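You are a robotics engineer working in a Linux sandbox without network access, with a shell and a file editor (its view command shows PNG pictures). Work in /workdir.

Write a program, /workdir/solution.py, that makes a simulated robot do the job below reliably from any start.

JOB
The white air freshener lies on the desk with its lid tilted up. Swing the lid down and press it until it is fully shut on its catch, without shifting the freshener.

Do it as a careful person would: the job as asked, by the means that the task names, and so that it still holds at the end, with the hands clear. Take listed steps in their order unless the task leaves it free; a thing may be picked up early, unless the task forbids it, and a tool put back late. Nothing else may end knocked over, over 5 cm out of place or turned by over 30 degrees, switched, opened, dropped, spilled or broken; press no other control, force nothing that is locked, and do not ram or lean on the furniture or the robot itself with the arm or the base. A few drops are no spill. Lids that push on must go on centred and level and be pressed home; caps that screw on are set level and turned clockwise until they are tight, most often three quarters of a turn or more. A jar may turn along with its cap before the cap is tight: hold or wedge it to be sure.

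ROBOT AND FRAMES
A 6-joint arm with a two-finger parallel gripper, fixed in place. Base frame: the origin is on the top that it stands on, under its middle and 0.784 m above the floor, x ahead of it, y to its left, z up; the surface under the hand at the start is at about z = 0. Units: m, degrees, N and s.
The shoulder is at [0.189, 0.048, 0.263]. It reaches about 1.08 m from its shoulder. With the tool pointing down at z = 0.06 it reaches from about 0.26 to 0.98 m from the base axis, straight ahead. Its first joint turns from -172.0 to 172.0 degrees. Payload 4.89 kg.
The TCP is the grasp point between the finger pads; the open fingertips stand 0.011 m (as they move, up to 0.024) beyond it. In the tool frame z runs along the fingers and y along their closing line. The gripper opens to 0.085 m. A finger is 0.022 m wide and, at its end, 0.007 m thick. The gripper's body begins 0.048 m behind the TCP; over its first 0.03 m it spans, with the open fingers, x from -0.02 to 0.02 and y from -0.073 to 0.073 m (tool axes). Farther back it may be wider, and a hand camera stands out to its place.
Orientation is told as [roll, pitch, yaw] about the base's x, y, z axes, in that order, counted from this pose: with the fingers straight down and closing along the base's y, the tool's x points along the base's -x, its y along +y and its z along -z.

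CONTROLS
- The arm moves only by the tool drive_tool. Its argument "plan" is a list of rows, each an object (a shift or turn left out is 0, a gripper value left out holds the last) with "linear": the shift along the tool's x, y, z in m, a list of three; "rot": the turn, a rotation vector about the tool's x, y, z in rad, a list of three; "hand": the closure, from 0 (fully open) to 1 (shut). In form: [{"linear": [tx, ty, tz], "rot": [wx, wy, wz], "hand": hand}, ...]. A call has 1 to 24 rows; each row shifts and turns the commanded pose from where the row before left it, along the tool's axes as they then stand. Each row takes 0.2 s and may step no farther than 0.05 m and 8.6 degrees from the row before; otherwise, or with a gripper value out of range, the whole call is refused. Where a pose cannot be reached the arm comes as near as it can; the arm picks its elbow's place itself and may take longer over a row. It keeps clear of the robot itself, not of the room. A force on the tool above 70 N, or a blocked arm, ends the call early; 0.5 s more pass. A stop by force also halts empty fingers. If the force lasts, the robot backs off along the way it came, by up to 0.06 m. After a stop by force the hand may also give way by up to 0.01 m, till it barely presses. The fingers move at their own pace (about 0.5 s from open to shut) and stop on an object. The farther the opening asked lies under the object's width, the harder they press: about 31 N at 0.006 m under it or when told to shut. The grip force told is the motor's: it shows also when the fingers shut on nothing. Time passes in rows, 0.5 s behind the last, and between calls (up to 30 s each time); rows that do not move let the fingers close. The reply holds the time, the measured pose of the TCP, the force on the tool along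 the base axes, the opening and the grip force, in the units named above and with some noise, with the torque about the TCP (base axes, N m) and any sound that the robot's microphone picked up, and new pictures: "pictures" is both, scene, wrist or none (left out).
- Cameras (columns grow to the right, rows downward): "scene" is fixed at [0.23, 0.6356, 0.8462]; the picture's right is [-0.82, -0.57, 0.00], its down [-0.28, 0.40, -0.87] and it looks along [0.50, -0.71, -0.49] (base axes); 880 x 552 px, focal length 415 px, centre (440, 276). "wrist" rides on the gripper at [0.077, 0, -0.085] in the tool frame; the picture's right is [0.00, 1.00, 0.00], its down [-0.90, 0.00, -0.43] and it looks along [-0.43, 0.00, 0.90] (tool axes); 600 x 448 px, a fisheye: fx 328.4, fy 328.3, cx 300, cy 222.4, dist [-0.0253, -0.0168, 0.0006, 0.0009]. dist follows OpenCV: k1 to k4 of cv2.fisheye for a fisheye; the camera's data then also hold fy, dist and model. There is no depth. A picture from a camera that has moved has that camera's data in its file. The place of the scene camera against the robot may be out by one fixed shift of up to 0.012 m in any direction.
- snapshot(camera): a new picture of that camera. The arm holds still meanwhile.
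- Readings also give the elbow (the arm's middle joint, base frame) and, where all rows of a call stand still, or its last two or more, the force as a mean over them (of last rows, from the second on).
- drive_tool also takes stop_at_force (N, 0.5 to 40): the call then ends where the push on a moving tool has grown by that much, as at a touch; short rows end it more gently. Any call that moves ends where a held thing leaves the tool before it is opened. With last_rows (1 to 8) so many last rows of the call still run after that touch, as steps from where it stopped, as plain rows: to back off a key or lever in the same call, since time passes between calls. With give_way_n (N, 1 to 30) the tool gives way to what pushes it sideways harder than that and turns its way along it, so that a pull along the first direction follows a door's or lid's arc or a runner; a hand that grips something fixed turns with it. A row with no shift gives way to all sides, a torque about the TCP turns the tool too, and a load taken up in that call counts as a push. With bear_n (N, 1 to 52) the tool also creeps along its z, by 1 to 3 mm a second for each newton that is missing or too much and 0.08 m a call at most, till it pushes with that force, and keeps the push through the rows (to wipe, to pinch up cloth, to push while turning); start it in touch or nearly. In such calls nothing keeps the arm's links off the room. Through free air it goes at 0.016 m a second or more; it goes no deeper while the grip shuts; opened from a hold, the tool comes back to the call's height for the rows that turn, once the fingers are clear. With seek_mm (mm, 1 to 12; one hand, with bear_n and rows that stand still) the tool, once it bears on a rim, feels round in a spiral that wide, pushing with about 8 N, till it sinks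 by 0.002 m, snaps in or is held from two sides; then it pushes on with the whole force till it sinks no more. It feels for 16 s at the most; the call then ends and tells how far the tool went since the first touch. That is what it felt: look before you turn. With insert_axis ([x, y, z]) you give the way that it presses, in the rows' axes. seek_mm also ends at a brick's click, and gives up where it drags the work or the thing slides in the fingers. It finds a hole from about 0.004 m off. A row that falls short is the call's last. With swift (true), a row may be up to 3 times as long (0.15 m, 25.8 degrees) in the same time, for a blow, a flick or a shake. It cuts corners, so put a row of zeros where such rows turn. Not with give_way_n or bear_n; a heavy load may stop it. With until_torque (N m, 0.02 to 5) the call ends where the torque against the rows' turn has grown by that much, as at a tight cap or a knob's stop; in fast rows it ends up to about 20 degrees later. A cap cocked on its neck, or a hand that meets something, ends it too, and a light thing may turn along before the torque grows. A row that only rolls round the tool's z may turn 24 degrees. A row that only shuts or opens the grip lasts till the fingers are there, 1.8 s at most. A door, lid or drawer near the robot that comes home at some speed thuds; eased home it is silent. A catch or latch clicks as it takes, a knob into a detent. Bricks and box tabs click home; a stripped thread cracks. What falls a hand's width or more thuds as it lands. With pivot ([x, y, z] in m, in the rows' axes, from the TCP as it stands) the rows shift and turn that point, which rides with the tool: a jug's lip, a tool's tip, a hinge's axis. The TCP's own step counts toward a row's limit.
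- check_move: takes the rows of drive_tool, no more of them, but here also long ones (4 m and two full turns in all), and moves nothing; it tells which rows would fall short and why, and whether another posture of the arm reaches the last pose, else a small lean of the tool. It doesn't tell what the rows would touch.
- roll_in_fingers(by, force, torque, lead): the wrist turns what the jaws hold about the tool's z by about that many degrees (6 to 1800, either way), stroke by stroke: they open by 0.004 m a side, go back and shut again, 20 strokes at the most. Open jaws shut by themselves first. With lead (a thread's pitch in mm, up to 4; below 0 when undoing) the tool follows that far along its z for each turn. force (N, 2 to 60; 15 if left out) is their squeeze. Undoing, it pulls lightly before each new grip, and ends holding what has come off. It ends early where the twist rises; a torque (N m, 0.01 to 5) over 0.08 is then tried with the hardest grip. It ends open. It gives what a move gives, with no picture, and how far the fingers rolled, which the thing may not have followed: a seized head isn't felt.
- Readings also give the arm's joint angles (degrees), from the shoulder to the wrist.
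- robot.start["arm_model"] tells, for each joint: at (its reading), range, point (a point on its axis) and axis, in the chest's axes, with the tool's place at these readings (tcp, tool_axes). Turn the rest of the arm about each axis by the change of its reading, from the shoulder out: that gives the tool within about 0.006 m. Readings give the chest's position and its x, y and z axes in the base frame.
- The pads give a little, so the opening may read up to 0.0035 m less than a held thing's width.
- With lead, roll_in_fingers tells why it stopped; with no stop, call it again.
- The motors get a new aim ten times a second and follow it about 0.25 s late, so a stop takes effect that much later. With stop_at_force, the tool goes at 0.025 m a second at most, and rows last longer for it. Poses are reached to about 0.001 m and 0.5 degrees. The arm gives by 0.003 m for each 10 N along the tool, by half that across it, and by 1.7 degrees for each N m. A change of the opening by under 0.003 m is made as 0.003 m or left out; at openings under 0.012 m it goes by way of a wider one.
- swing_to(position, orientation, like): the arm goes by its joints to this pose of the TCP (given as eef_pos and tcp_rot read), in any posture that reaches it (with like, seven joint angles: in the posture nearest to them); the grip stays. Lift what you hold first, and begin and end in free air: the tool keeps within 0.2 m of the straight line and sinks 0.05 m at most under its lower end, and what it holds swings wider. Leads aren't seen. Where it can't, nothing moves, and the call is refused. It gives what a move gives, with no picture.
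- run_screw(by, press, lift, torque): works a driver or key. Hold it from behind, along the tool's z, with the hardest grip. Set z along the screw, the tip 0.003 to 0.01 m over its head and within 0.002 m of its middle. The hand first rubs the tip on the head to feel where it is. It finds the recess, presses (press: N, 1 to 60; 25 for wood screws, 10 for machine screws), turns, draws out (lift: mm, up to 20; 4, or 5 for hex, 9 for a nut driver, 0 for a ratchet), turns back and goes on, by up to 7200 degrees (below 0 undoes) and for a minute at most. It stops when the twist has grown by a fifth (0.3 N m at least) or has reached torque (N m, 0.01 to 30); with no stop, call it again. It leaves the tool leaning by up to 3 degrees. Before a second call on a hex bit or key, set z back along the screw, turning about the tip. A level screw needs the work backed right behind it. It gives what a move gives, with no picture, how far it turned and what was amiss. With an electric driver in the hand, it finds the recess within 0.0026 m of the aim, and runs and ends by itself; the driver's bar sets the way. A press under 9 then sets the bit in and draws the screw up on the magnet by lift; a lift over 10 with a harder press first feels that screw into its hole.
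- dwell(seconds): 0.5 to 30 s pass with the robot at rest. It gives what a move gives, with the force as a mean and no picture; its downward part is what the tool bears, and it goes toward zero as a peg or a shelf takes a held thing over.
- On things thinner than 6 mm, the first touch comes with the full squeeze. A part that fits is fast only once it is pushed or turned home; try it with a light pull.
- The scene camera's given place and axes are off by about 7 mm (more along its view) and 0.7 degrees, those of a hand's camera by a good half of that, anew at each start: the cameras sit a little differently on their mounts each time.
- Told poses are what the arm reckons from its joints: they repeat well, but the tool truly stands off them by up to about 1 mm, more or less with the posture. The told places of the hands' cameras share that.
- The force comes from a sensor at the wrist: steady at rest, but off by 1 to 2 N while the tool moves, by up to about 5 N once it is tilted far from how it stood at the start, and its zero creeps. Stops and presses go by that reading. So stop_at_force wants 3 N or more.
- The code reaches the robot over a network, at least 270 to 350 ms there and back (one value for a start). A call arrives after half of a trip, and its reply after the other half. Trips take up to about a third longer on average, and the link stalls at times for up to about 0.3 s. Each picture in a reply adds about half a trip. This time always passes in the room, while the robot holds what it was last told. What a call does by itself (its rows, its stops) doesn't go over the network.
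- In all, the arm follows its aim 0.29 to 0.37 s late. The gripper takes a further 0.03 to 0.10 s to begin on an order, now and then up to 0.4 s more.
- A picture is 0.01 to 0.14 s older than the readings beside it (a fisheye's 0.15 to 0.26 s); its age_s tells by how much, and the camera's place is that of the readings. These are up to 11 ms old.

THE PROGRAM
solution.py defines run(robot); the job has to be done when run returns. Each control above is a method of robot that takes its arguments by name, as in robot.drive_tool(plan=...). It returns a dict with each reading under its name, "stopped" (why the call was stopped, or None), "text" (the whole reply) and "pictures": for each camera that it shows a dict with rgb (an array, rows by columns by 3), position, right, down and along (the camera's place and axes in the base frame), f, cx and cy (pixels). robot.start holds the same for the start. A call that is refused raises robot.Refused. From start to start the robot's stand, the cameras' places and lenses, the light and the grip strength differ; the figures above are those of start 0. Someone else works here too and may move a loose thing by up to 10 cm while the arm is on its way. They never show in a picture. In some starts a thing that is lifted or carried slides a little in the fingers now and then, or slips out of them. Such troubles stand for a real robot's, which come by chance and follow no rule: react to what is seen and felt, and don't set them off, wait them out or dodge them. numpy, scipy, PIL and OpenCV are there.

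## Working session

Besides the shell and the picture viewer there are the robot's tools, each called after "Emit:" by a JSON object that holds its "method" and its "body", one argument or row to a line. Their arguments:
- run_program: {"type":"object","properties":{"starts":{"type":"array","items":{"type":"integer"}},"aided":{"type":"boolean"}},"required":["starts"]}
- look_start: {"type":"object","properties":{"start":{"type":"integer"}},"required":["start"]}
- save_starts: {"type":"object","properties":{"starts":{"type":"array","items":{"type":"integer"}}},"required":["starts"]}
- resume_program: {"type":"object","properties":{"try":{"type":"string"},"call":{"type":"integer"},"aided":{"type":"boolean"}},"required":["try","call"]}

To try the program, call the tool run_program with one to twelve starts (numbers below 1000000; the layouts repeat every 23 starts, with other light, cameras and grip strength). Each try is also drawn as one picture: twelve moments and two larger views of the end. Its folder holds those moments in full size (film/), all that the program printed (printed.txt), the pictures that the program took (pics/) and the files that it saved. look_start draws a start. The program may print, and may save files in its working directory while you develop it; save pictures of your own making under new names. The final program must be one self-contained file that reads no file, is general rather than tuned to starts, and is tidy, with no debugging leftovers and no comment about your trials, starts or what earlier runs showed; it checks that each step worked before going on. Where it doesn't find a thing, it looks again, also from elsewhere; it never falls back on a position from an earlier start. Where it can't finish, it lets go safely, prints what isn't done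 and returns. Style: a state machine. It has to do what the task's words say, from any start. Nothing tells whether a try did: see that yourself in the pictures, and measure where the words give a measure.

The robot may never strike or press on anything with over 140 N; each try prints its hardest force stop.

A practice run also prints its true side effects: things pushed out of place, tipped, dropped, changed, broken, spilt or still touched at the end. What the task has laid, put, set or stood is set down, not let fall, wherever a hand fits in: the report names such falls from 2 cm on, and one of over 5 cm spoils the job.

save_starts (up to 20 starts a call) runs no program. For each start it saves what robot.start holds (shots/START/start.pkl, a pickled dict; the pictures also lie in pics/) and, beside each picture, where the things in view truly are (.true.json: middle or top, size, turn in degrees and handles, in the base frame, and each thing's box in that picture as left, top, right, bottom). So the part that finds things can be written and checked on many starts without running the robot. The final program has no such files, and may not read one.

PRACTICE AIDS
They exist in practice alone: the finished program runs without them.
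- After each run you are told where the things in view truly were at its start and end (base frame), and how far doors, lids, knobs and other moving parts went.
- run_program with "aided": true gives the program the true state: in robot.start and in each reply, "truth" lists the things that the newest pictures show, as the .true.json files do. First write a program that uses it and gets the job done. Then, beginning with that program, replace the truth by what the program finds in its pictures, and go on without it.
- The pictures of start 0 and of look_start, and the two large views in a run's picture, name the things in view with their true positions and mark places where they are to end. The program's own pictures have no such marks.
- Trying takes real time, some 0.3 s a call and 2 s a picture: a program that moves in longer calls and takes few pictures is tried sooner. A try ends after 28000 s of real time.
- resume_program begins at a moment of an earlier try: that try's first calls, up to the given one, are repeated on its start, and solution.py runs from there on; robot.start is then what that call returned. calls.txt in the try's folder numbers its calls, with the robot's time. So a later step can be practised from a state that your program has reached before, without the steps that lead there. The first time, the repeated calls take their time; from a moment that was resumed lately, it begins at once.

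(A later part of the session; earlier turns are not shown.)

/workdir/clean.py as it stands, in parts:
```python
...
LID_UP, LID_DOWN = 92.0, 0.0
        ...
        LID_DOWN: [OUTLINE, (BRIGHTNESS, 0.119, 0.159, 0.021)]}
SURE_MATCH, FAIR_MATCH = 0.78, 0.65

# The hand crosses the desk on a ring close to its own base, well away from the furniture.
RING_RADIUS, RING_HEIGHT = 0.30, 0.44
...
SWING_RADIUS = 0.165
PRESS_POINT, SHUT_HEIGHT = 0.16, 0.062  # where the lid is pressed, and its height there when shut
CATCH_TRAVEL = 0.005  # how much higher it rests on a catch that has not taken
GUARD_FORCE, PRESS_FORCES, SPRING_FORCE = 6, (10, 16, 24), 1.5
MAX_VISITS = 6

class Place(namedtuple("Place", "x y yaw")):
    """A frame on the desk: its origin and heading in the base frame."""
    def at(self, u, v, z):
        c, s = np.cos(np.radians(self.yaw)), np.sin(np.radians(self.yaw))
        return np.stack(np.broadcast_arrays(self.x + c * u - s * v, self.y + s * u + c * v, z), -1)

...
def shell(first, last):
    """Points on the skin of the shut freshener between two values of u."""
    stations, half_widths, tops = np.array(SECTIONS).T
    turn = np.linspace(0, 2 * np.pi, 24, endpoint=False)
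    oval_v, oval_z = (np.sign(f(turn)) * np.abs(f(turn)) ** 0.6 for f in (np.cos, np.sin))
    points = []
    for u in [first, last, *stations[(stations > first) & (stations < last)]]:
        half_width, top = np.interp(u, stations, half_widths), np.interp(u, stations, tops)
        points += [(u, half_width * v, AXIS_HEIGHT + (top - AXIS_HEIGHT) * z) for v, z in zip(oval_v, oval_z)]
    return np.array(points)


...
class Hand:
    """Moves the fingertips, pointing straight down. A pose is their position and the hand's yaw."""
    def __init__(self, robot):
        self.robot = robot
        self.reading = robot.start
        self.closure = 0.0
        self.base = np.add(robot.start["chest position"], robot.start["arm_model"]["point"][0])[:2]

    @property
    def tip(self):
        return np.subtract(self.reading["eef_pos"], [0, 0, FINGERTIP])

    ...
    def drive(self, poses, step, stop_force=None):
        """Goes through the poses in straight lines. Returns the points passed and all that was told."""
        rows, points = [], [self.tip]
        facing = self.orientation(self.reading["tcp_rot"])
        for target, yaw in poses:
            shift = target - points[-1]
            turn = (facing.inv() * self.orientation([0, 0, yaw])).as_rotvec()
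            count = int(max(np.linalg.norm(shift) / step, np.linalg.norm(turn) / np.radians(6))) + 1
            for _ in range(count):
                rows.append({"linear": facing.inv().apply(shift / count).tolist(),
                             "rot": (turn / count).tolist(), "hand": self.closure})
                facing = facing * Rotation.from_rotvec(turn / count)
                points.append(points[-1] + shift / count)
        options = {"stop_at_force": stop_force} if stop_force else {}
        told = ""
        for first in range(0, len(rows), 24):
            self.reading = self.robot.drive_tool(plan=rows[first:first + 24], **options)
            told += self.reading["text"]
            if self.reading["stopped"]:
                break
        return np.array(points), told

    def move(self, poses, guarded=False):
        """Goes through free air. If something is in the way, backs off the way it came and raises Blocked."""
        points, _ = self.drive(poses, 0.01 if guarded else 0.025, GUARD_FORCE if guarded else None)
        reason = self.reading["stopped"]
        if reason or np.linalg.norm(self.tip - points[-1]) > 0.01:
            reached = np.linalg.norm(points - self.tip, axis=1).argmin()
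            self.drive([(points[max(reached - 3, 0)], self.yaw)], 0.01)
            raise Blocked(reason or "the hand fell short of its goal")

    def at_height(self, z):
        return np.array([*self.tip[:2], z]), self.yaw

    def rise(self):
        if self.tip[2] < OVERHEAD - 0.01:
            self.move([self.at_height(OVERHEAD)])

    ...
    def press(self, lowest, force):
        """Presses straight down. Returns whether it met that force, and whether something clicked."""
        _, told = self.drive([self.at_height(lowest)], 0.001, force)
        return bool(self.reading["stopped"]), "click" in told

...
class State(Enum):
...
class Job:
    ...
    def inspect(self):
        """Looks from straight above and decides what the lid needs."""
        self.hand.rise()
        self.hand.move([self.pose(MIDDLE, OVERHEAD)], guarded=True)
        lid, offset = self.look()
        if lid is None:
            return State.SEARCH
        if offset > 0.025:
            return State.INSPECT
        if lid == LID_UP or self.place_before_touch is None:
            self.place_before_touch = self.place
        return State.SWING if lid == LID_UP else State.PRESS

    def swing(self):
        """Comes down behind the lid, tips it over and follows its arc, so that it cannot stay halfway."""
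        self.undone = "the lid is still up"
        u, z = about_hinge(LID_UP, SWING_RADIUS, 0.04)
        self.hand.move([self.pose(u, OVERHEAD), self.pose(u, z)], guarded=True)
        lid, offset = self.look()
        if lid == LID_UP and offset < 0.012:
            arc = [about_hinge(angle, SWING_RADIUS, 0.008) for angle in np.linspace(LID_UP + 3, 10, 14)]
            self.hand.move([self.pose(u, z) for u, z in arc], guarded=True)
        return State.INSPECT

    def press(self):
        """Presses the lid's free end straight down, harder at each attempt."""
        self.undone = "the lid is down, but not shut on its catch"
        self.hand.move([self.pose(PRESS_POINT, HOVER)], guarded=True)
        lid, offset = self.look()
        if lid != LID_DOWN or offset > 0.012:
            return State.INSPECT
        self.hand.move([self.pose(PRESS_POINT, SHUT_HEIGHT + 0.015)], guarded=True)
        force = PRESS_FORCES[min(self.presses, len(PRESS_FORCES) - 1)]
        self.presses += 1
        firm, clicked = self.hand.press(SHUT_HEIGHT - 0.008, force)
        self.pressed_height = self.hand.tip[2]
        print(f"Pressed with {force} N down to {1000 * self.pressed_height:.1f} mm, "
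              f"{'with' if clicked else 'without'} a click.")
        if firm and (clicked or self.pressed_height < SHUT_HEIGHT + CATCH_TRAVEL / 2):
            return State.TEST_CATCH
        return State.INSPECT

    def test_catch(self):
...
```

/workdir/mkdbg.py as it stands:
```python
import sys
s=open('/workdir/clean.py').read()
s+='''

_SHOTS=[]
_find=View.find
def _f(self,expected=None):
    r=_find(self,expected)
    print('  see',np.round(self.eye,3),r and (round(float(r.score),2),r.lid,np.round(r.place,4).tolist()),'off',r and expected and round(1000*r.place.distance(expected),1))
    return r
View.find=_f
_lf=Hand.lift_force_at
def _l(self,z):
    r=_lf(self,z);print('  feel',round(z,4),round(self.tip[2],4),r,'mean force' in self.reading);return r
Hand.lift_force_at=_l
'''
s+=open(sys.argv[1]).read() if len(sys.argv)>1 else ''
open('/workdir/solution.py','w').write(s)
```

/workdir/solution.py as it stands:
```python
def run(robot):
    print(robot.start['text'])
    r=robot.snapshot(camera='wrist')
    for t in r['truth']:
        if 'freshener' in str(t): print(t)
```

```bash
cd /workdir && python3 - <<'E'
s=open('clean.py').read()
def rep(a,b):
    global s
    assert s.count(a)==1,(a,s.count(a))
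    s=s.replace(a,b)
rep('''        self.closure = 0.0
        self.base''','''        self.closure = 0.0
        self.heard_click = False
        self.base''')
rep('''"""Goes through the poses in straight lines. Returns the points passed and all that was told."""''',
    '''"""Goes through the poses in straight lines. Returns the points of that path."""''')
rep('''        told = ""
''','')
rep('''            told += self.reading["text"]
''','''            self.heard_click |= "click" in self.reading["text"]
''')
rep('''        return np.array(points), told''','''        return np.array(points)''')
rep('''        points, _ = self.drive(poses''','''        points = self.drive(poses''')
rep('''        """Presses straight down. Returns whether it met that force, and whether something clicked."""
        _, told = self.drive([self.at_height(lowest)], 0.001, force)
        return bool(self.reading["stopped"]), "click" in told''',
'''        """Presses straight down. Returns whether it met that force."""
        self.drive([self.at_height(lowest)], 0.001, force)
        return bool(self.reading["stopped"])''')
rep('''        if offset > 0.025:
''','''        if offset > MOVED:
''')
rep('''        if lid == LID_UP and offset < 0.012:
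''','''        if lid == LID_UP and offset < MOVED:
            self.hand.heard_click = False
''')
rep('''offset > 0.012:''','''offset > MOVED:''')
rep('''        firm, clicked = self.hand.press(SHUT_HEIGHT - 0.008, force)
        self.pressed_height = self.hand.tip[2]
        print(f"Pressed with {force} N down to {1000 * self.pressed_height:.1f} mm, "
              f"{'with' if clicked else 'without'} a click.")
        if firm and (clicked or self.pressed_height < SHUT_HEIGHT + CATCH_TRAVEL / 2):
            return State.TEST_CATCH
        return State.INSPECT
''','''        firm = self.hand.press(SHUT_HEIGHT - 0.008, force)
        self.pressed_height = self.hand.tip[2]
        home = self.hand.heard_click or self.pressed_height < SHUT_HEIGHT + CATCH_TRAVEL / 2
        return State.TEST_CATCH if firm and home else State.INSPECT
''')
rep('''SURE_MATCH, FAIR_MATCH = 0.78, 0.65
''','''SURE_MATCH, FAIR_MATCH = 0.78, 0.65
MOVED = 0.02  # two sightings farther apart than this call for a fresh look from above
''')
rep("PRESS_POINT, SHUT_HEIGHT = 0.16, 0.062 ","PRESS_POINT, SHUT_HEIGHT = 0.16, 0.063 ")
open('clean.py','w').write(s)
d=open('mkdbg.py').read()
d=d.replace("Hand.lift_force_at=_l\n","Hand.lift_force_at=_l\n_p=Hand.press\ndef _pp(self,lowest,force):\n    r=_p(self,lowest,force);print('  press',force,r,round(self.tip[2],4),self.heard_click);return r\nHand.press=_pp\n")
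open('mkdbg.py','w').write(d)
E
cat > extra_catch.py <<'E'

def run(robot):
    robot.start.setdefault("arm_model",{"point":[[0,0,0]]})
    h=Hand(robot); h.closure=1.0
    p=Place(0.43,-0.059,-31)
    h.move([(p.at(0.19,0,0.10),59)],guarded=True)
    r=robot.snapshot(camera='wrist')
    for t in r['truth']:
        if 'freshener' in str(t): print(t)
E
python3 mkdbg.py extra_catch.py
```

```text
(no output)
```

Emit:
{"method": "resume_program", "body": {
  "try": "008_start1111",
  "call": 23,
  "aided": true
}}

```text
start 1111: the program ran to its end; ended at 89 s after 2 calls; force stops 0; side effects: none; picture: runs/012_start1111/film.png
truly, at the start (base frame, m): air freshener lid middle [0.437, -0.065, 0.163], turned to 92.0 degrees (shut 0.0, open 92.0); refill can middle [0.491, -0.096, 0.03], turned -121.0 degrees; toy zebra middle [0.805, 0.066, 0.429], turned -162.0 degrees; air freshener middle [0.51, -0.105, 0.034], turned -121.0 degrees; small spray bottle trigger middle [0.75, 0.136, 0.18], turned to -0.0 degrees (shut 0.0, open 20.0)
truly, at the end (base frame, m): air freshener lid middle [0.512, -0.107, 0.054], turned to -0.0 degrees (shut 0.0, open 92.0); air freshener lid catch middle [0.597, -0.158, 0.044], slid to -0.0 (shut 0.0, open 0.004); air freshener middle [0.51, -0.105, 0.034], turned -121.0 degrees; refill can middle [0.491, -0.096, 0.03], turned -121.0 degrees; gold candle middle [0.46, -0.252, 0.025], turned -126.0 degrees; small spray bottle middle [0.742, 0.106, 0.112], turned -105.0 degrees; gold candle middle [0.417, -0.414, 0.031], turned -115.0 degrees; socket switch middle [0.455, -0.451, 0.07], turned to -6.0 degrees (shut -6.0, open 6.0); small spray bottle trigger middle [0.75, 0.136, 0.18], turned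 to -0.0 degrees (shut 0.0, open 20.0); mug middle [0.87, 0.064, 0.048], turned 175.0 degrees; refill can middle [0.757, 0.233, 0.071], turned -125.0 degrees; toy zebra middle [0.805, 0.066, 0.429], turned -162.0 degrees
truly, parts that move: air freshener lid turns from 0 (shut) to 92 (open) degrees: 92 at the start, -0 to 92 on the way, -0 at the end; small spray bottle trigger turns from 0 (shut) to 20 (open) degrees: -0 at the start, -0 to -0 on the way, -0 at the end; socket switch turns from -6 (shut) to 6 (open) degrees: -6 at the start, -6 to -6 on the way, -6 at the end; air freshener lid catch slides from 0 (shut) to 4 (open) mm: -0 at the start, -0 to -0 on the way, -0 at the end
{'name': 'air freshener lid', 'centre': [0.512, -0.107, 0.054], 'handles': [[0.592, -0.155, 0.058]], 'moves': 'turns', 'axis': [-0.51, -0.86, -0.02], 'pivot': [0.43, -0.059, 0.068], 'now': -0.0, 'shut_open': [0.0, 92.0]}
{'name': 'air freshener lid catch', 'centre': [0.597, -0.158, 0.044], 'handles': [[0.604, -0.162, 0.044]], 'moves': 'slides', 'axis': [-0.86, 0.51, 0.0], 'now': -0.0, 'shut_open': [0.0, 0.004]}
{'name': 'air freshener', 'centre': [0.51, -0.105, 0.034], 'size': [0.083, 0.068, 0.212], 'yaw': -121.0, 'tilt': 90, 'foot_top_z': [-0.001, 0.069]}
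```

```bash
cd /workdir && cat > extra_faults.py <<'E'

class Faulty(Job):
    n=Counter()
    def approach(self):
        self.n['a']+=1
        if self.n['a']==1:
            self.place=Place(self.place.x-0.05,self.place.y-0.07,self.place.yaw+15); print('FAULT stale place')
        return super().approach()
    def swing(self):
        self.n['s']+=1
        if self.n['s']==1:
            print('FAULT swing skipped'); return State.INSPECT
        return super().swing()
    def press(self):
        self.n['p']+=1
        real=self.hand.press
        if self.n['p']==1:
            def short(lowest,force):
                print('FAULT press stops on top of the catch')
                self.hand.drive([self.hand.at_height(0.0695)],0.001); print('  at',self.hand.tip[2],self.hand.reading['force'],self.hand.heard_click); return True
            self.hand.press=short
        r=super().press(); self.hand.press=real; print('  ->',r); return r
def run(robot):
    Faulty(robot).run()
E
python3 mkdbg.py extra_faults.py
```

```text
(no output)
```

Emit:
{"method": "run_program", "body": {
  "starts": [1301,1302,1303]
}}

```text
start 1301: the program ran to its end; ended at 134 s after 39 calls; force stops 0; side effects: none; picture: runs/013_start1301/film.png
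truly, at the start (base frame, m): air freshener lid middle [0.473, -0.03, 0.163], turned to 92.0 degrees (shut 0.0, open 92.0)
truly, at the end (base frame, m): air freshener lid middle [0.547, -0.072, 0.054], turned to -0.0 degrees (shut 0.0, open 92.0); lid middle [0.852, 0.018, 0.21], turned -125.0 degrees; refill can middle [0.526, -0.061, 0.03], turned -121.0 degrees; air freshener middle [0.545, -0.07, 0.034], turned -121.0 degrees; toy zebra middle [0.84, 0.101, 0.429], turned -162.0 degrees; gold candle middle [0.496, -0.217, 0.025], turned -126.0 degrees; small spray bottle trigger middle [0.786, 0.171, 0.18], turned to -0.0 degrees (shut 0.0, open 20.0); water bottle middle [0.852, 0.018, 0.107], turned -125.0 degrees; small spray bottle middle [0.778, 0.142, 0.112], turned -105.0 degrees; socket switch middle [0.491, -0.416, 0.07], turned to -6.0 degrees (shut -6.0, open 6.0); gold candle middle [0.453, -0.379, 0.031], turned -115.0 degrees
truly, parts that move: air freshener lid turns from 0 (shut) to 92 (open) degrees: 92 at the start, -0 to 92 on the way, -0 at the end; socket switch turns from -6 (shut) to 6 (open) degrees: -6 at the start, -6 to -6 on the way, -6 at the end; small spray bottle trigger turns from 0 (shut) to 20 (open) degrees: -0 at the start, -0 to -0 on the way, -0 at the end; air freshener lid catch slides from 0 (shut) to 4 (open) mm: -0 at the start, -0 to -0 on the way, -0 at the end; air freshener press arm slides from 0 (shut) to 4 (open) mm: -0 at the start, -0 to -0 on the way, -0 at the end
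  see [ 0.283 -0.29   0.573] (0.88, 92.0, [0.4588, -0.0242, -30.1994]) off None
FAULT stale place
  see [ 0.479 -0.193  0.424] (0.89, 92.0, [0.4633, -0.0294, -30.4347]) off 84.6
  see [ 0.504 -0.144  0.424] (0.89, 92.0, [0.4623, -0.028, -30.6163]) off 1.7
FAULT swing skipped
  see [ 0.503 -0.142  0.424] (0.89, 92.0, [0.462, -0.028, -30.4997]) off 0.4
  see [ 0.384 -0.072  0.34 ] (0.87, 92.0, [0.4629, -0.0271, -31.1015]) off 1.3
  see [ 0.503 -0.142  0.423] (0.93, 0.0, [0.4605, -0.0264, -30.6215]) off 2.6
  see [ 0.558 -0.175  0.224] (0.92, 0.0, [0.4612, -0.0243, -30.159]) off 3.8
FAULT press stops on top of the catch
  at 0.0688 [-0.3, -0.1, -0.2] False
  -> State.INSPECT
  see [ 0.502 -0.138  0.423] (0.93, 0.0, [0.4611, -0.0258, -30.9863]) off 4.2
  see [ 0.558 -0.174  0.222] (0.92, 0.0, [0.4613, -0.0245, -30.0664]) off 4.3
  press 16 True 0.0621 True
  -> State.TEST_CATCH
  feel 0.0746 0.0739 -1.3 True
  feel 0.0646 0.0646 0.61 True
  see [ 0.504 -0.138  0.424] (0.93, 0.0, [0.4604, -0.0259, -31.1915]) off 5.4
  see [ 0.556 -0.174  0.224] (0.92, 0.0, [0.4616, -0.0246, -30.9315]) off 2.7
  press 24 False 0.0615 True
  -> State.INSPECT
Not done: the lid is down, but not shut on its catch.

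start 1302: the program ran to its end; ended at 113 s after 34 calls; force stops 0; side effects: none; picture: runs/013_start1302/film.png
truly, at the start (base frame, m): air freshener lid middle [0.473, -0.03, 0.163], turned to 92.0 degrees (shut 0.0, open 92.0)
truly, at the end (base frame, m): air freshener lid middle [0.547, -0.072, 0.054], turned to -0.0 degrees (shut 0.0, open 92.0); air freshener middle [0.545, -0.07, 0.034], turned -121.0 degrees; gold candle middle [0.496, -0.217, 0.025], turned -126.0 degrees; small spray bottle middle [0.778, 0.142, 0.112], turned -105.0 degrees; water bottle middle [0.852, 0.018, 0.107], turned -125.0 degrees; socket switch middle [0.491, -0.416, 0.07], turned to -6.0 degrees (shut -6.0, open 6.0); gold candle middle [0.453, -0.379, 0.031], turned -115.0 degrees
truly, parts that move: air freshener lid turns from 0 (shut) to 92 (open) degrees: 92 at the start, -0 to 92 on the way, -0 at the end; socket switch turns from -6 (shut) to 6 (open) degrees: -6 at the start, -6 to -6 on the way, -6 at the end; air freshener lid catch slides from 0 (shut) to 4 (open) mm: -0 at the start, -0 to -0 on the way, -0 at the end; air freshener press arm slides from 0 (shut) to 4 (open) mm: -0 at the start, -0 to -0 on the way, -0 at the end
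  see [ 0.411 -0.006  0.58 ] (0.9, 92.0, [0.4681, -0.0294, -30.9173]) off None
FAULT stale place
  see [ 0.487 -0.198  0.423] (0.91, 92.0, [0.4734, -0.0277, -30.0124]) off 90.6
  see [ 0.516 -0.14   0.424] (0.89, 92.0, [0.4722, -0.0288, -30.1042]) off 2.0
FAULT swing skipped
  see [ 0.515 -0.142  0.424] (0.9, 92.0, [0.4721, -0.029, -30.0242]) off 0.3
  see [ 0.395 -0.073  0.339] (0.86, 92.0, [0.4747, -0.0293, -30.5358]) off 2.7
  see [ 0.516 -0.144  0.424] (0.94, 0.0, [0.4705, -0.0265, -30.5775]) off 5.1
  see [ 0.57  -0.175  0.224] (0.92, 0.0, [0.4671, -0.0261, -29.5103]) off 3.9
FAULT press stops on top of the catch
  at 0.0696 [0.1, 0.2, 0.4] False
  -> State.INSPECT
  see [ 0.51  -0.138  0.424] (0.93, 0.0, [0.4705, -0.0257, -30.7311]) off 3.4
  see [ 0.57  -0.174  0.223] (0.93, 0.0, [0.4671, -0.0258, -29.6421]) off 3.4
  press 16 True 0.0613 True
  -> State.TEST_CATCH
  feel 0.0738 0.0733 -0.21 True
  feel 0.0638 0.0637 0.33 True
  see [ 0.511 -0.139  0.424] (0.93, 0.0, [0.4702, -0.026, -31.0671]) off 4.3
The lid is shut on its catch. The freshener is where it was.

start 1303: the program ran to its end; ended at 88 s after 29 calls; force stops 0; side effects: none; picture: runs/013_start1303/film.png
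truly, at the start (base frame, m): air freshener lid middle [0.473, -0.03, 0.163], turned to 92.0 degrees (shut 0.0, open 92.0)
truly, at the end (base frame, m): air freshener lid middle [0.547, -0.072, 0.054], turned to -0.0 degrees (shut 0.0, open 92.0); air freshener middle [0.545, -0.07, 0.034], turned -121.0 degrees; lid middle [0.852, 0.018, 0.21], turned -125.0 degrees; gold candle middle [0.496, -0.217, 0.025], turned -126.0 degrees; small spray bottle trigger middle [0.786, 0.171, 0.18], turned to -0.0 degrees (shut 0.0, open 20.0); small spray bottle middle [0.778, 0.141, 0.112], turned -105.0 degrees; water bottle middle [0.852, 0.018, 0.107], turned -125.0 degrees; socket switch middle [0.491, -0.416, 0.07], turned to -6.0 degrees (shut -6.0, open 6.0); gold candle middle [0.453, -0.379, 0.031], turned -115.0 degrees
truly, parts that move: air freshener lid turns from 0 (shut) to 92 (open) degrees: 92 at the start, -0 to 92 on the way, -0 at the end; socket switch turns from -6 (shut) to 6 (open) degrees: -6 at the start, -6 to -6 on the way, -6 at the end; small spray bottle trigger turns from 0 (shut) to 20 (open) degrees: -0 at the start, -0 to -0 on the way, -0 at the end; air freshener lid catch slides from 0 (shut) to 4 (open) mm: -0 at the start, -0 to -0 on the way, -0 at the end; air freshener press arm slides from 0 (shut) to 4 (open) mm: -0 at the start, -0 to -0 on the way, -0 at the end
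  see [0.293 0.118 0.581] None off None
  see [ 0.275 -0.058  0.549] (0.89, 92.0, [0.4687, -0.0194, -30.6635]) off None
FAULT stale place
  see [ 0.487 -0.189  0.423] (0.88, 92.0, [0.4623, -0.0255, -29.9484]) off 77.4
  see [ 0.504 -0.138  0.424] (0.88, 92.0, [0.4618, -0.0249, -30.1266]) off 0.8
FAULT swing skipped
  see [ 0.503 -0.138  0.423] (0.88, 92.0, [0.4619, -0.0252, -30.1001]) off 0.4
  see [ 0.383 -0.07   0.34 ] (0.85, 92.0, [0.4649, -0.0254, -30.6243]) off 3.0
  see [ 0.506 -0.139  0.423] (0.92, 0.0, [0.4599, -0.0221, -30.981]) off 6.0
  see [ 0.558 -0.169  0.224] (0.92, 0.0, [0.4586, -0.022, -30.4685]) off 1.6
FAULT press stops on top of the catch
  at 0.0695 [0.0, -0.5, 0.2] True
  -> State.TEST_CATCH
  feel 0.082 0.0826 -0.86 True
  feel 0.072 0.0721 0.01 True
  see [ 0.5   -0.136  0.424] (0.92, 0.0, [0.4601, -0.022, -30.8736]) off 1.6
The lid is shut on its catch. The freshener is where it was.
```

```bash
cd /workdir && cat > extra_feel.py <<'E'

def run(robot):
    robot.start.setdefault("arm_model",{"point":[[0,0,0]]})
    h=Hand(robot); h.closure=1.0
    def feel(z,t=1.0):
        h.drive([h.at_height(z)],0.002)
        a=robot.dwell(seconds=t); b=robot.dwell(seconds=t); h.reading=b
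        return round(float(h.tip[2]),4),a['mean force'][2],b['mean force'][2],h.heard_click
    h.move([h.at_height(0.085)],guarded=True)
    print('unlatched',[feel(z) for z in (0.0755,0.069,0.067,0.0655)])
    print('press',h.press(0.048,10),h.tip[2],h.heard_click)
    p=h.tip[2]
    for i in range(6):
        print([feel(p+d) for d in (0.018,0.010,0.002)])
    h.rise()
E
python3 mkdbg.py extra_feel.py; grep -n snapshot runs/008_start101/calls.txt runs/008_start202/calls.txt
```

```text
runs/008_start101/calls.txt:1:1 0.2 s snapshot
runs/008_start101/calls.txt:7:7 24.0 s snapshot
runs/008_start101/calls.txt:9:9 34.5 s snapshot
runs/008_start101/calls.txt:14:14 54.5 s snapshot
runs/008_start101/calls.txt:16:16 64.4 s snapshot
runs/008_start101/calls.txt:25:25 86.9 s snapshot
runs/008_start202/calls.txt:1:1 0.2 s snapshot
runs/008_start202/calls.txt:5:5 17.2 s snapshot
runs/008_start202/calls.txt:7:7 27.7 s snapshot
runs/008_start202/calls.txt:12:12 47.6 s snapshot
runs/008_start202/calls.txt:14:14 57.6 s snapshot
runs/008_start202/calls.txt:23:23 80.3 s snapshot
```

Emit:
{"method": "resume_program", "body": {
  "try": "008_start202",
  "call": 14
}}

```text
start 202: the program ran to its end; ended at 190 s after 69 calls; force stops 0; side effects: none; picture: runs/014_start202/film.png
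truly, at the start (base frame, m): air freshener lid middle [0.473, -0.03, 0.163], turned to 92.0 degrees (shut 0.0, open 92.0); toy zebra middle [0.84, 0.101, 0.429], turned -162.0 degrees; tea tin middle [0.841, 0.064, 0.723], turned -127.0 degrees; lid middle [0.852, 0.018, 0.21], turned -125.0 degrees; lid middle [0.841, 0.064, 0.773], turned -127.0 degrees; battery middle [0.603, -0.106, 0.027], turned 149.0 degrees; refill can middle [0.526, -0.06, 0.03], turned -121.0 degrees; battery middle [0.62, -0.116, 0.027], turned 149.0 degrees
truly, at the end (base frame, m): air freshener lid middle [0.547, -0.072, 0.054], turned to -0.0 degrees (shut 0.0, open 92.0); lid middle [0.852, 0.018, 0.21], turned -125.0 degrees; refill can middle [0.526, -0.06, 0.03], turned -121.0 degrees; air freshener middle [0.545, -0.07, 0.034], turned -121.0 degrees; toy zebra middle [0.84, 0.101, 0.429], turned -162.0 degrees; gold candle middle [0.496, -0.217, 0.025], turned -126.0 degrees; small spray bottle trigger middle [0.786, 0.171, 0.18], turned to -0.0 degrees (shut 0.0, open 20.0); water bottle middle [0.852, 0.018, 0.107], turned -125.0 degrees; small spray bottle middle [0.778, 0.142, 0.112], turned -105.0 degrees; socket switch middle [0.491, -0.416, 0.07], turned to -6.0 degrees (shut -6.0, open 6.0); gold candle middle [0.453, -0.379, 0.031], turned -115.0 degrees
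truly, parts that move: air freshener lid turns from 0 (shut) to 92 (open) degrees: 92 at the start, -0 to 92 on the way, -0 at the end; small spray bottle trigger turns from 0 (shut) to 20 (open) degrees: -0 at the start, -0 to -0 on the way, -0 at the end; socket switch turns from -6 (shut) to 6 (open) degrees: -6 at the start, -6 to -6 on the way, -6 at the end; air freshener lid catch slides from 0 (shut) to 4 (open) mm: -0 at the start, -0 to 1.1 on the way, -0 at the end
unlatched [(0.0753, 0.16, 0.18, False), (0.0697, -0.36, -0.37, False), (0.0671, 1.16, 1.07, False), (0.0658, 2.79, 2.62, False)]
  press 10 True 0.0622 True
press True 0.0622 True
[(0.0795, 0.14, 0.18, True), (0.073, 0.06, 0.11, True), (0.0633, 0.28, 0.29, True)]
[(0.0803, 0.36, 0.36, True), (0.0727, 0.28, 0.27, True), (0.0644, 0.02, 0.04, True)]
[(0.0806, 0.32, 0.32, True), (0.0718, -0.02, -0.01, True), (0.0643, 0.34, 0.35, True)]
[(0.0796, -0.04, -0.03, True), (0.0728, 0.42, 0.4, True), (0.0644, 0.16, 0.13, True)]
[(0.0802, -0.07, -0.06, True), (0.0725, 0.4, 0.44, True), (0.0635, 0.57, 0.59, True)]
[(0.0809, -0.04, -0.06, True), (0.0725, 0.61, 0.62, True), (0.0641, 0.24, 0.22, True)]
```

Emit:
{"method": "resume_program", "body": {
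  "try": "008_start1111",
  "call": 14
}}

```text
start 1111: the program ran to its end; ended at 190 s after 69 calls; force stops 0; side effects: none; picture: runs/015_start1111/film.png
truly, at the start (base frame, m): air freshener lid middle [0.437, -0.065, 0.163], turned to 92.0 degrees (shut 0.0, open 92.0); refill can middle [0.491, -0.096, 0.03], turned -121.0 degrees; toy zebra middle [0.805, 0.066, 0.429], turned -162.0 degrees; air freshener middle [0.51, -0.105, 0.034], turned -121.0 degrees; small spray bottle trigger middle [0.75, 0.136, 0.18], turned to -0.0 degrees (shut 0.0, open 20.0)
truly, at the end (base frame, m): air freshener lid middle [0.512, -0.107, 0.054], turned to -0.0 degrees (shut 0.0, open 92.0); refill can middle [0.491, -0.096, 0.03], turned -121.0 degrees; air freshener middle [0.51, -0.105, 0.034], turned -121.0 degrees; toy zebra middle [0.805, 0.066, 0.429], turned -162.0 degrees; gold candle middle [0.46, -0.252, 0.025], turned -126.0 degrees; small spray bottle trigger middle [0.75, 0.136, 0.18], turned to -0.0 degrees (shut 0.0, open 20.0); small spray bottle middle [0.742, 0.106, 0.112], turned -105.0 degrees; socket switch middle [0.455, -0.451, 0.07], turned to -6.0 degrees (shut -6.0, open 6.0); gold candle middle [0.417, -0.414, 0.031], turned -115.0 degrees
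truly, parts that move: air freshener lid turns from 0 (shut) to 92 (open) degrees: 92 at the start, -0 to 92 on the way, -0 at the end; small spray bottle trigger turns from 0 (shut) to 20 (open) degrees: -0 at the start, -0 to -0 on the way, -0 at the end; air freshener lid catch slides from 0 (shut) to 4 (open) mm: 1.8 at the start, 1.8 to 1.8 on the way, 1.8 at the end; air freshener press arm slides from 0 (shut) to 4 (open) mm: -0 at the start, -0 to -0 on the way, -0 at the end; socket switch turns from -6 (shut) to 6 (open) degrees: -6 at the start, -6 to -6 on the way, -6 at the end
unlatched [(0.0756, -0.08, -0.07, False), (0.0686, 0.46, 0.44, False), (0.0679, 0.51, 0.51, False), (0.0656, 0.52, 0.34, True)]
  press 10 True 0.0643 True
press True 0.0643 True
[(0.0821, 0.27, 0.27, True), (0.0744, 0.14, 0.16, True), (0.0666, -0.24, -0.24, True)]
[(0.0824, 0.22, 0.21, True), (0.0744, 0.01, -0.03, True), (0.0662, 0.78, 0.77, True)]
[(0.0825, -0.86, -0.85, True), (0.075, -0.11, -0.07, True), (0.0661, 0.59, 0.62, True)]
[(0.0822, -0.47, -0.47, True), (0.0743, 0.73, 0.74, True), (0.0662, 0.34, 0.3, True)]
[(0.0823, 0.58, 0.58, True), (0.0743, 0.72, 0.71, True), (0.0664, 0.47, 0.47, True)]
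[(0.0818, -0.28, -0.25, True), (0.0751, 0.06, 0.07, True), (0.0657, 0.31, 0.3, True)]
```

```bash
cd /workdir && python3 - <<'E'
s=open('clean.py').read()
def rep(a,b):
    global s
    assert s.count(a)==1,(a,s.count(a))
    s=s.replace(a,b)
rep("GUARD_FORCE, PRESS_FORCES, SPRING_FORCE = 6, (10, 16, 24), 1.5","GUARD_FORCE, PRESS_FORCES = 6, (10, 15, 20)\nSPRING_FORCE = 2.0  # a lid that has not caught pushes back harder than this")
rep("SHUT_HEIGHT - 0.008, force","SHUT_HEIGHT - 0.015, force")
rep("MAX_VISITS = 6","MAX_VISITS = 8")
open('clean.py','w').write(s)
E
cp clean.py solution.py; python3 -m pyflakes solution.py 2>&1 | head; python3 -c "import ast;ast.parse(open('solution.py').read())"; awk 'length>120' solution.py; sed -n 28,48p solution.py; sed -n 205,425p solution.py
```

```text
python3.13: No module named pyflakes
# What tells the freshener from other things: channel, first u, last u and half width of a window.
OUTLINE = (WARMTH, -0.035, 0.221, 0.063)
CUES = {LID_UP: [OUTLINE, (REDNESS, 0.139, 0.203, 0.033)],
        LID_DOWN: [OUTLINE, (BRIGHTNESS, 0.119, 0.159, 0.021)]}
SURE_MATCH, FAIR_MATCH = 0.78, 0.65
MOVED = 0.02  # two sightings farther apart than this call for a fresh look from above

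# The hand crosses the desk on a ring close to its own base, well away from the furniture.
RING_RADIUS, RING_HEIGHT = 0.30, 0.44
LOOKOUTS = [(bearing, height) for height in (RING_HEIGHT, 0.56) for bearing in (-15, -45, 15, 45)]
FINGERTIP = 0.024  # how far the shut fingertips stand beyond the TCP
OVERHEAD, HOVER = 0.315, 0.115  # fingertip heights: clear of the raised lid, and of the lowered one
SWING_RADIUS = 0.165
PRESS_POINT, SHUT_HEIGHT = 0.16, 0.063  # where the lid is pressed, and its height there when shut
CATCH_TRAVEL = 0.005  # how much higher it rests on a catch that has not taken
GUARD_FORCE, PRESS_FORCES = 6, (10, 15, 20)
SPRING_FORCE = 2.0  # a lid that has not caught pushes back harder than this
MAX_VISITS = 8


class Place(namedtuple("Place", "x y yaw")):

    def __init__(self, robot):
        self.robot = robot
        self.reading = robot.start
        self.closure = 0.0
        self.heard_click = False
        self.base = np.add(robot.start["chest position"], robot.start["arm_model"]["point"][0])[:2]

    @property
    def tip(self):
        return np.subtract(self.reading["eef_pos"], [0, 0, FINGERTIP])

    @property
    def yaw(self):
        return self.reading["tcp_rot"][2]

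    @staticmethod
    def orientation(roll_pitch_yaw):
        return Rotation.from_euler("xyz", roll_pitch_yaw, degrees=True) * Rotation.from_rotvec([0, np.pi, 0])

    def drive(self, poses, step, stop_force=None):
        """Goes through the poses in straight lines. Returns the points of that path."""
        rows, points = [], [self.tip]
        facing = self.orientation(self.reading["tcp_rot"])
        for target, yaw in poses:
            shift = target - points[-1]
            turn = (facing.inv() * self.orientation([0, 0, yaw])).as_rotvec()
            count = int(max(np.linalg.norm(shift) / step, np.linalg.norm(turn) / np.radians(6))) + 1
            for _ in range(count):
                rows.append({"linear": facing.inv().apply(shift / count).tolist(),
                             "rot": (turn / count).tolist(), "hand": self.closure})
                facing = facing * Rotation.from_rotvec(turn / count)
                points.append(points[-1] + shift / count)
        options = {"stop_at_force": stop_force} if stop_force else {}
        for first in range(0, len(rows), 24):
            self.reading = self.robot.drive_tool(plan=rows[first:first + 24], **options)
            self.heard_click |= "click" in self.reading["text"]
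            if self.reading["stopped"]:
                break
        return np.array(points)

    def move(self, poses, guarded=False):
        """Goes through free air. If something is in the way, backs off the way it came and raises Blocked."""
        points = self.drive(poses, 0.01 if guarded else 0.025, GUARD_FORCE if guarded else None)
        reason = self.reading["stopped"]
        if reason or np.linalg.norm(self.tip - points[-1]) > 0.01:
            reached = np.linalg.norm(points - self.tip, axis=1).argmin()
            self.drive([(points[max(reached - 3, 0)], self.yaw)], 0.01)
            raise Blocked(reason or "the hand fell short of its goal")

    def at_height(self, z):
        return np.array([*self.tip[:2], z]), self.yaw

    def rise(self):
        if self.tip[2] < OVERHEAD - 0.01:
            self.move([self.at_height(OVERHEAD)])

    def bearing_of(self, point):
        x, y = point[:2] - self.base
        return np.degrees(np.arctan2(y, x))

    def go_round(self, bearing, height=RING_HEIGHT):
        """Draws in to the ring and follows it to a bearing, where the camera looks outward."""
        self.rise()
        count = int(abs(bearing - self.bearing_of(self.tip)) / 5) + 2
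        bearings = np.linspace(self.bearing_of(self.tip), bearing, count)
        yaws = np.linspace(self.yaw, bearing, count)
        self.move([(Place(*self.base, b).at(RING_RADIUS, 0.0, height), yaw) for b, yaw in zip(bearings, yaws)])

    def press(self, lowest, force):
        """Presses straight down. Returns whether it met that force."""
        self.drive([self.at_height(lowest)], 0.001, force)
        return bool(self.reading["stopped"])

    def lift_force_at(self, z):
        """The steady upward force on the fingertips at a height."""
        self.drive([self.at_height(z)], 0.002)
        self.reading = self.robot.dwell(seconds=1.0)
        return self.reading.get("mean force", self.reading["force"])[2]


class State(Enum):
    SEARCH = auto()
    APPROACH = auto()
    INSPECT = auto()
    SWING = auto()
    PRESS = auto()
    TEST_CATCH = auto()
    CONFIRM = auto()
    DONE = auto()
    FAILED = auto()


class Job:
    """The state machine. Each state's method does its step, checks it and returns the next state."""

    def __init__(self, robot):
        self.robot = robot
        self.hand = Hand(robot)
        self.place = None
        self.place_before_touch = None
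        self.pressed_height = None
        self.presses = 0
        self.undone = "the freshener was not found"

    def run(self):
        steps = {State.SEARCH: self.search, State.APPROACH: self.approach, State.INSPECT: self.inspect,
                 State.SWING: self.swing, State.PRESS: self.press, State.TEST_CATCH: self.test_catch,
                 State.CONFIRM: self.confirm}
        state, visits = State.SEARCH, Counter()
        while state in steps and visits[state] < MAX_VISITS:
            visits[state] += 1
            try:
                state = steps[state]()
            except (Blocked, self.robot.Refused) as trouble:
                print(f"{state.name} was interrupted: {trouble}")
                state = State.SEARCH if state in (State.SEARCH, State.APPROACH) else State.INSPECT
        if state is not State.DONE:
            self.give_up()

    def look(self, picture=None):
        """Updates the freshener's place. Returns the lid's state (None if unseen) and how far it was off."""
        picture = picture or self.robot.snapshot(camera="wrist")["pictures"]["wrist"]
        sighting = View(picture).find(self.place)
        if sighting is None:
            return None, np.inf
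        offset = sighting.place.distance(self.place) if self.place else 0.0
        self.place = sighting.place
        return sighting.lid, offset

    def pose(self, u, z):
        """A pose over the freshener's midline, with the camera to one side for a clear view."""
        yaw = min((wrap(self.place.yaw + turn) for turn in (90, -90)), key=lambda y: abs(wrap(y - self.hand.yaw)))
        return self.place.at(u, 0.0, z), yaw

    def search(self):
        """Looks for the freshener from where the hand is, then from one lookout after another."""
        self.place, self.hand.closure = None, 0.0
        self.look()
        for bearing, height in LOOKOUTS:
            if self.place:
                break
            self.hand.go_round(bearing, height)
            self.look()
        return State.APPROACH if self.place else State.FAILED

    def approach(self):
        """Goes round to face the freshener, then straight out to a point above it."""
        self.undone = "the hand could not get to the freshener"
        self.hand.go_round(self.hand.bearing_of(self.place.at(MIDDLE, 0.0, 0.0)))
        self.hand.closure = 1.0
        self.hand.move([self.pose(MIDDLE, OVERHEAD)], guarded=True)
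        return State.INSPECT

    def inspect(self):
        """Looks from straight above and decides what the lid needs."""
        self.hand.rise()
        self.hand.move([self.pose(MIDDLE, OVERHEAD)], guarded=True)
        lid, offset = self.look()
        if lid is None:
            return State.SEARCH
        if offset > MOVED:
            return State.INSPECT
        if lid == LID_UP or self.place_before_touch is None:
            self.place_before_touch = self.place
        return State.SWING if lid == LID_UP else State.PRESS

    def swing(self):
        """Comes down behind the lid, tips it over and follows its arc, so that it cannot stay halfway."""
        self.undone = "the lid is still up"
        u, z = about_hinge(LID_UP, SWING_RADIUS, 0.04)
        self.hand.move([self.pose(u, OVERHEAD), self.pose(u, z)], guarded=True)
        lid, offset = self.look()
        if lid == LID_UP and offset < MOVED:
            self.hand.heard_click = False
            arc = [about_hinge(angle, SWING_RADIUS, 0.008) for angle in np.linspace(LID_UP + 3, 10, 14)]
            self.hand.move([self.pose(u, z) for u, z in arc], guarded=True)
        return State.INSPECT

    def press(self):
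        """Presses the lid's free end straight down, harder at each attempt."""
        self.undone = "the lid is down, but not shut on its catch"
        self.hand.move([self.pose(PRESS_POINT, HOVER)], guarded=True)
        lid, offset = self.look()
        if lid != LID_DOWN or offset > MOVED:
            return State.INSPECT
        self.hand.move([self.pose(PRESS_POINT, SHUT_HEIGHT + 0.015)], guarded=True)
        force = PRESS_FORCES[min(self.presses, len(PRESS_FORCES) - 1)]
        self.presses += 1
        firm = self.hand.press(SHUT_HEIGHT - 0.015, force)
        self.pressed_height = self.hand.tip[2]
        home = self.hand.heard_click or self.pressed_height < SHUT_HEIGHT + CATCH_TRAVEL / 2
        return State.TEST_CATCH if firm and home else State.INSPECT

    def test_catch(self):
        """Lets go and feels just above the shut lid: one that has sprung back pushes on the fingertips."""
        free = self.hand.lift_force_at(self.pressed_height + 2.5 * CATCH_TRAVEL)
        close = self.hand.lift_force_at(self.pressed_height + 0.5 * CATCH_TRAVEL)
        return State.CONFIRM if close - free < SPRING_FORCE else State.INSPECT

    def confirm(self):
        """With the hand clear, checks that the lid is down and the freshener where it was."""
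        self.undone = "the catch took, but the shut lid could not be confirmed by sight"
        self.hand.rise()
        self.hand.move([self.pose(MIDDLE, OVERHEAD)], guarded=True)
        lid, _ = self.look()
        if lid != LID_DOWN:
            return State.INSPECT
        shift = self.place.distance(self.place_before_touch)
        print("The lid is shut on its catch.", "The freshener is where it was." if shift < 0.008 else
              f"Not as asked: the freshener lies {1000 * shift:.0f} mm from where it was.")
        return State.DONE

    def give_up(self):
        try:
            self.hand.rise()
        except (Blocked, self.robot.Refused) as trouble:
            print(f"The hand could not rise clear: {trouble}")
        print(f"Not done: {self.undone}.")
```

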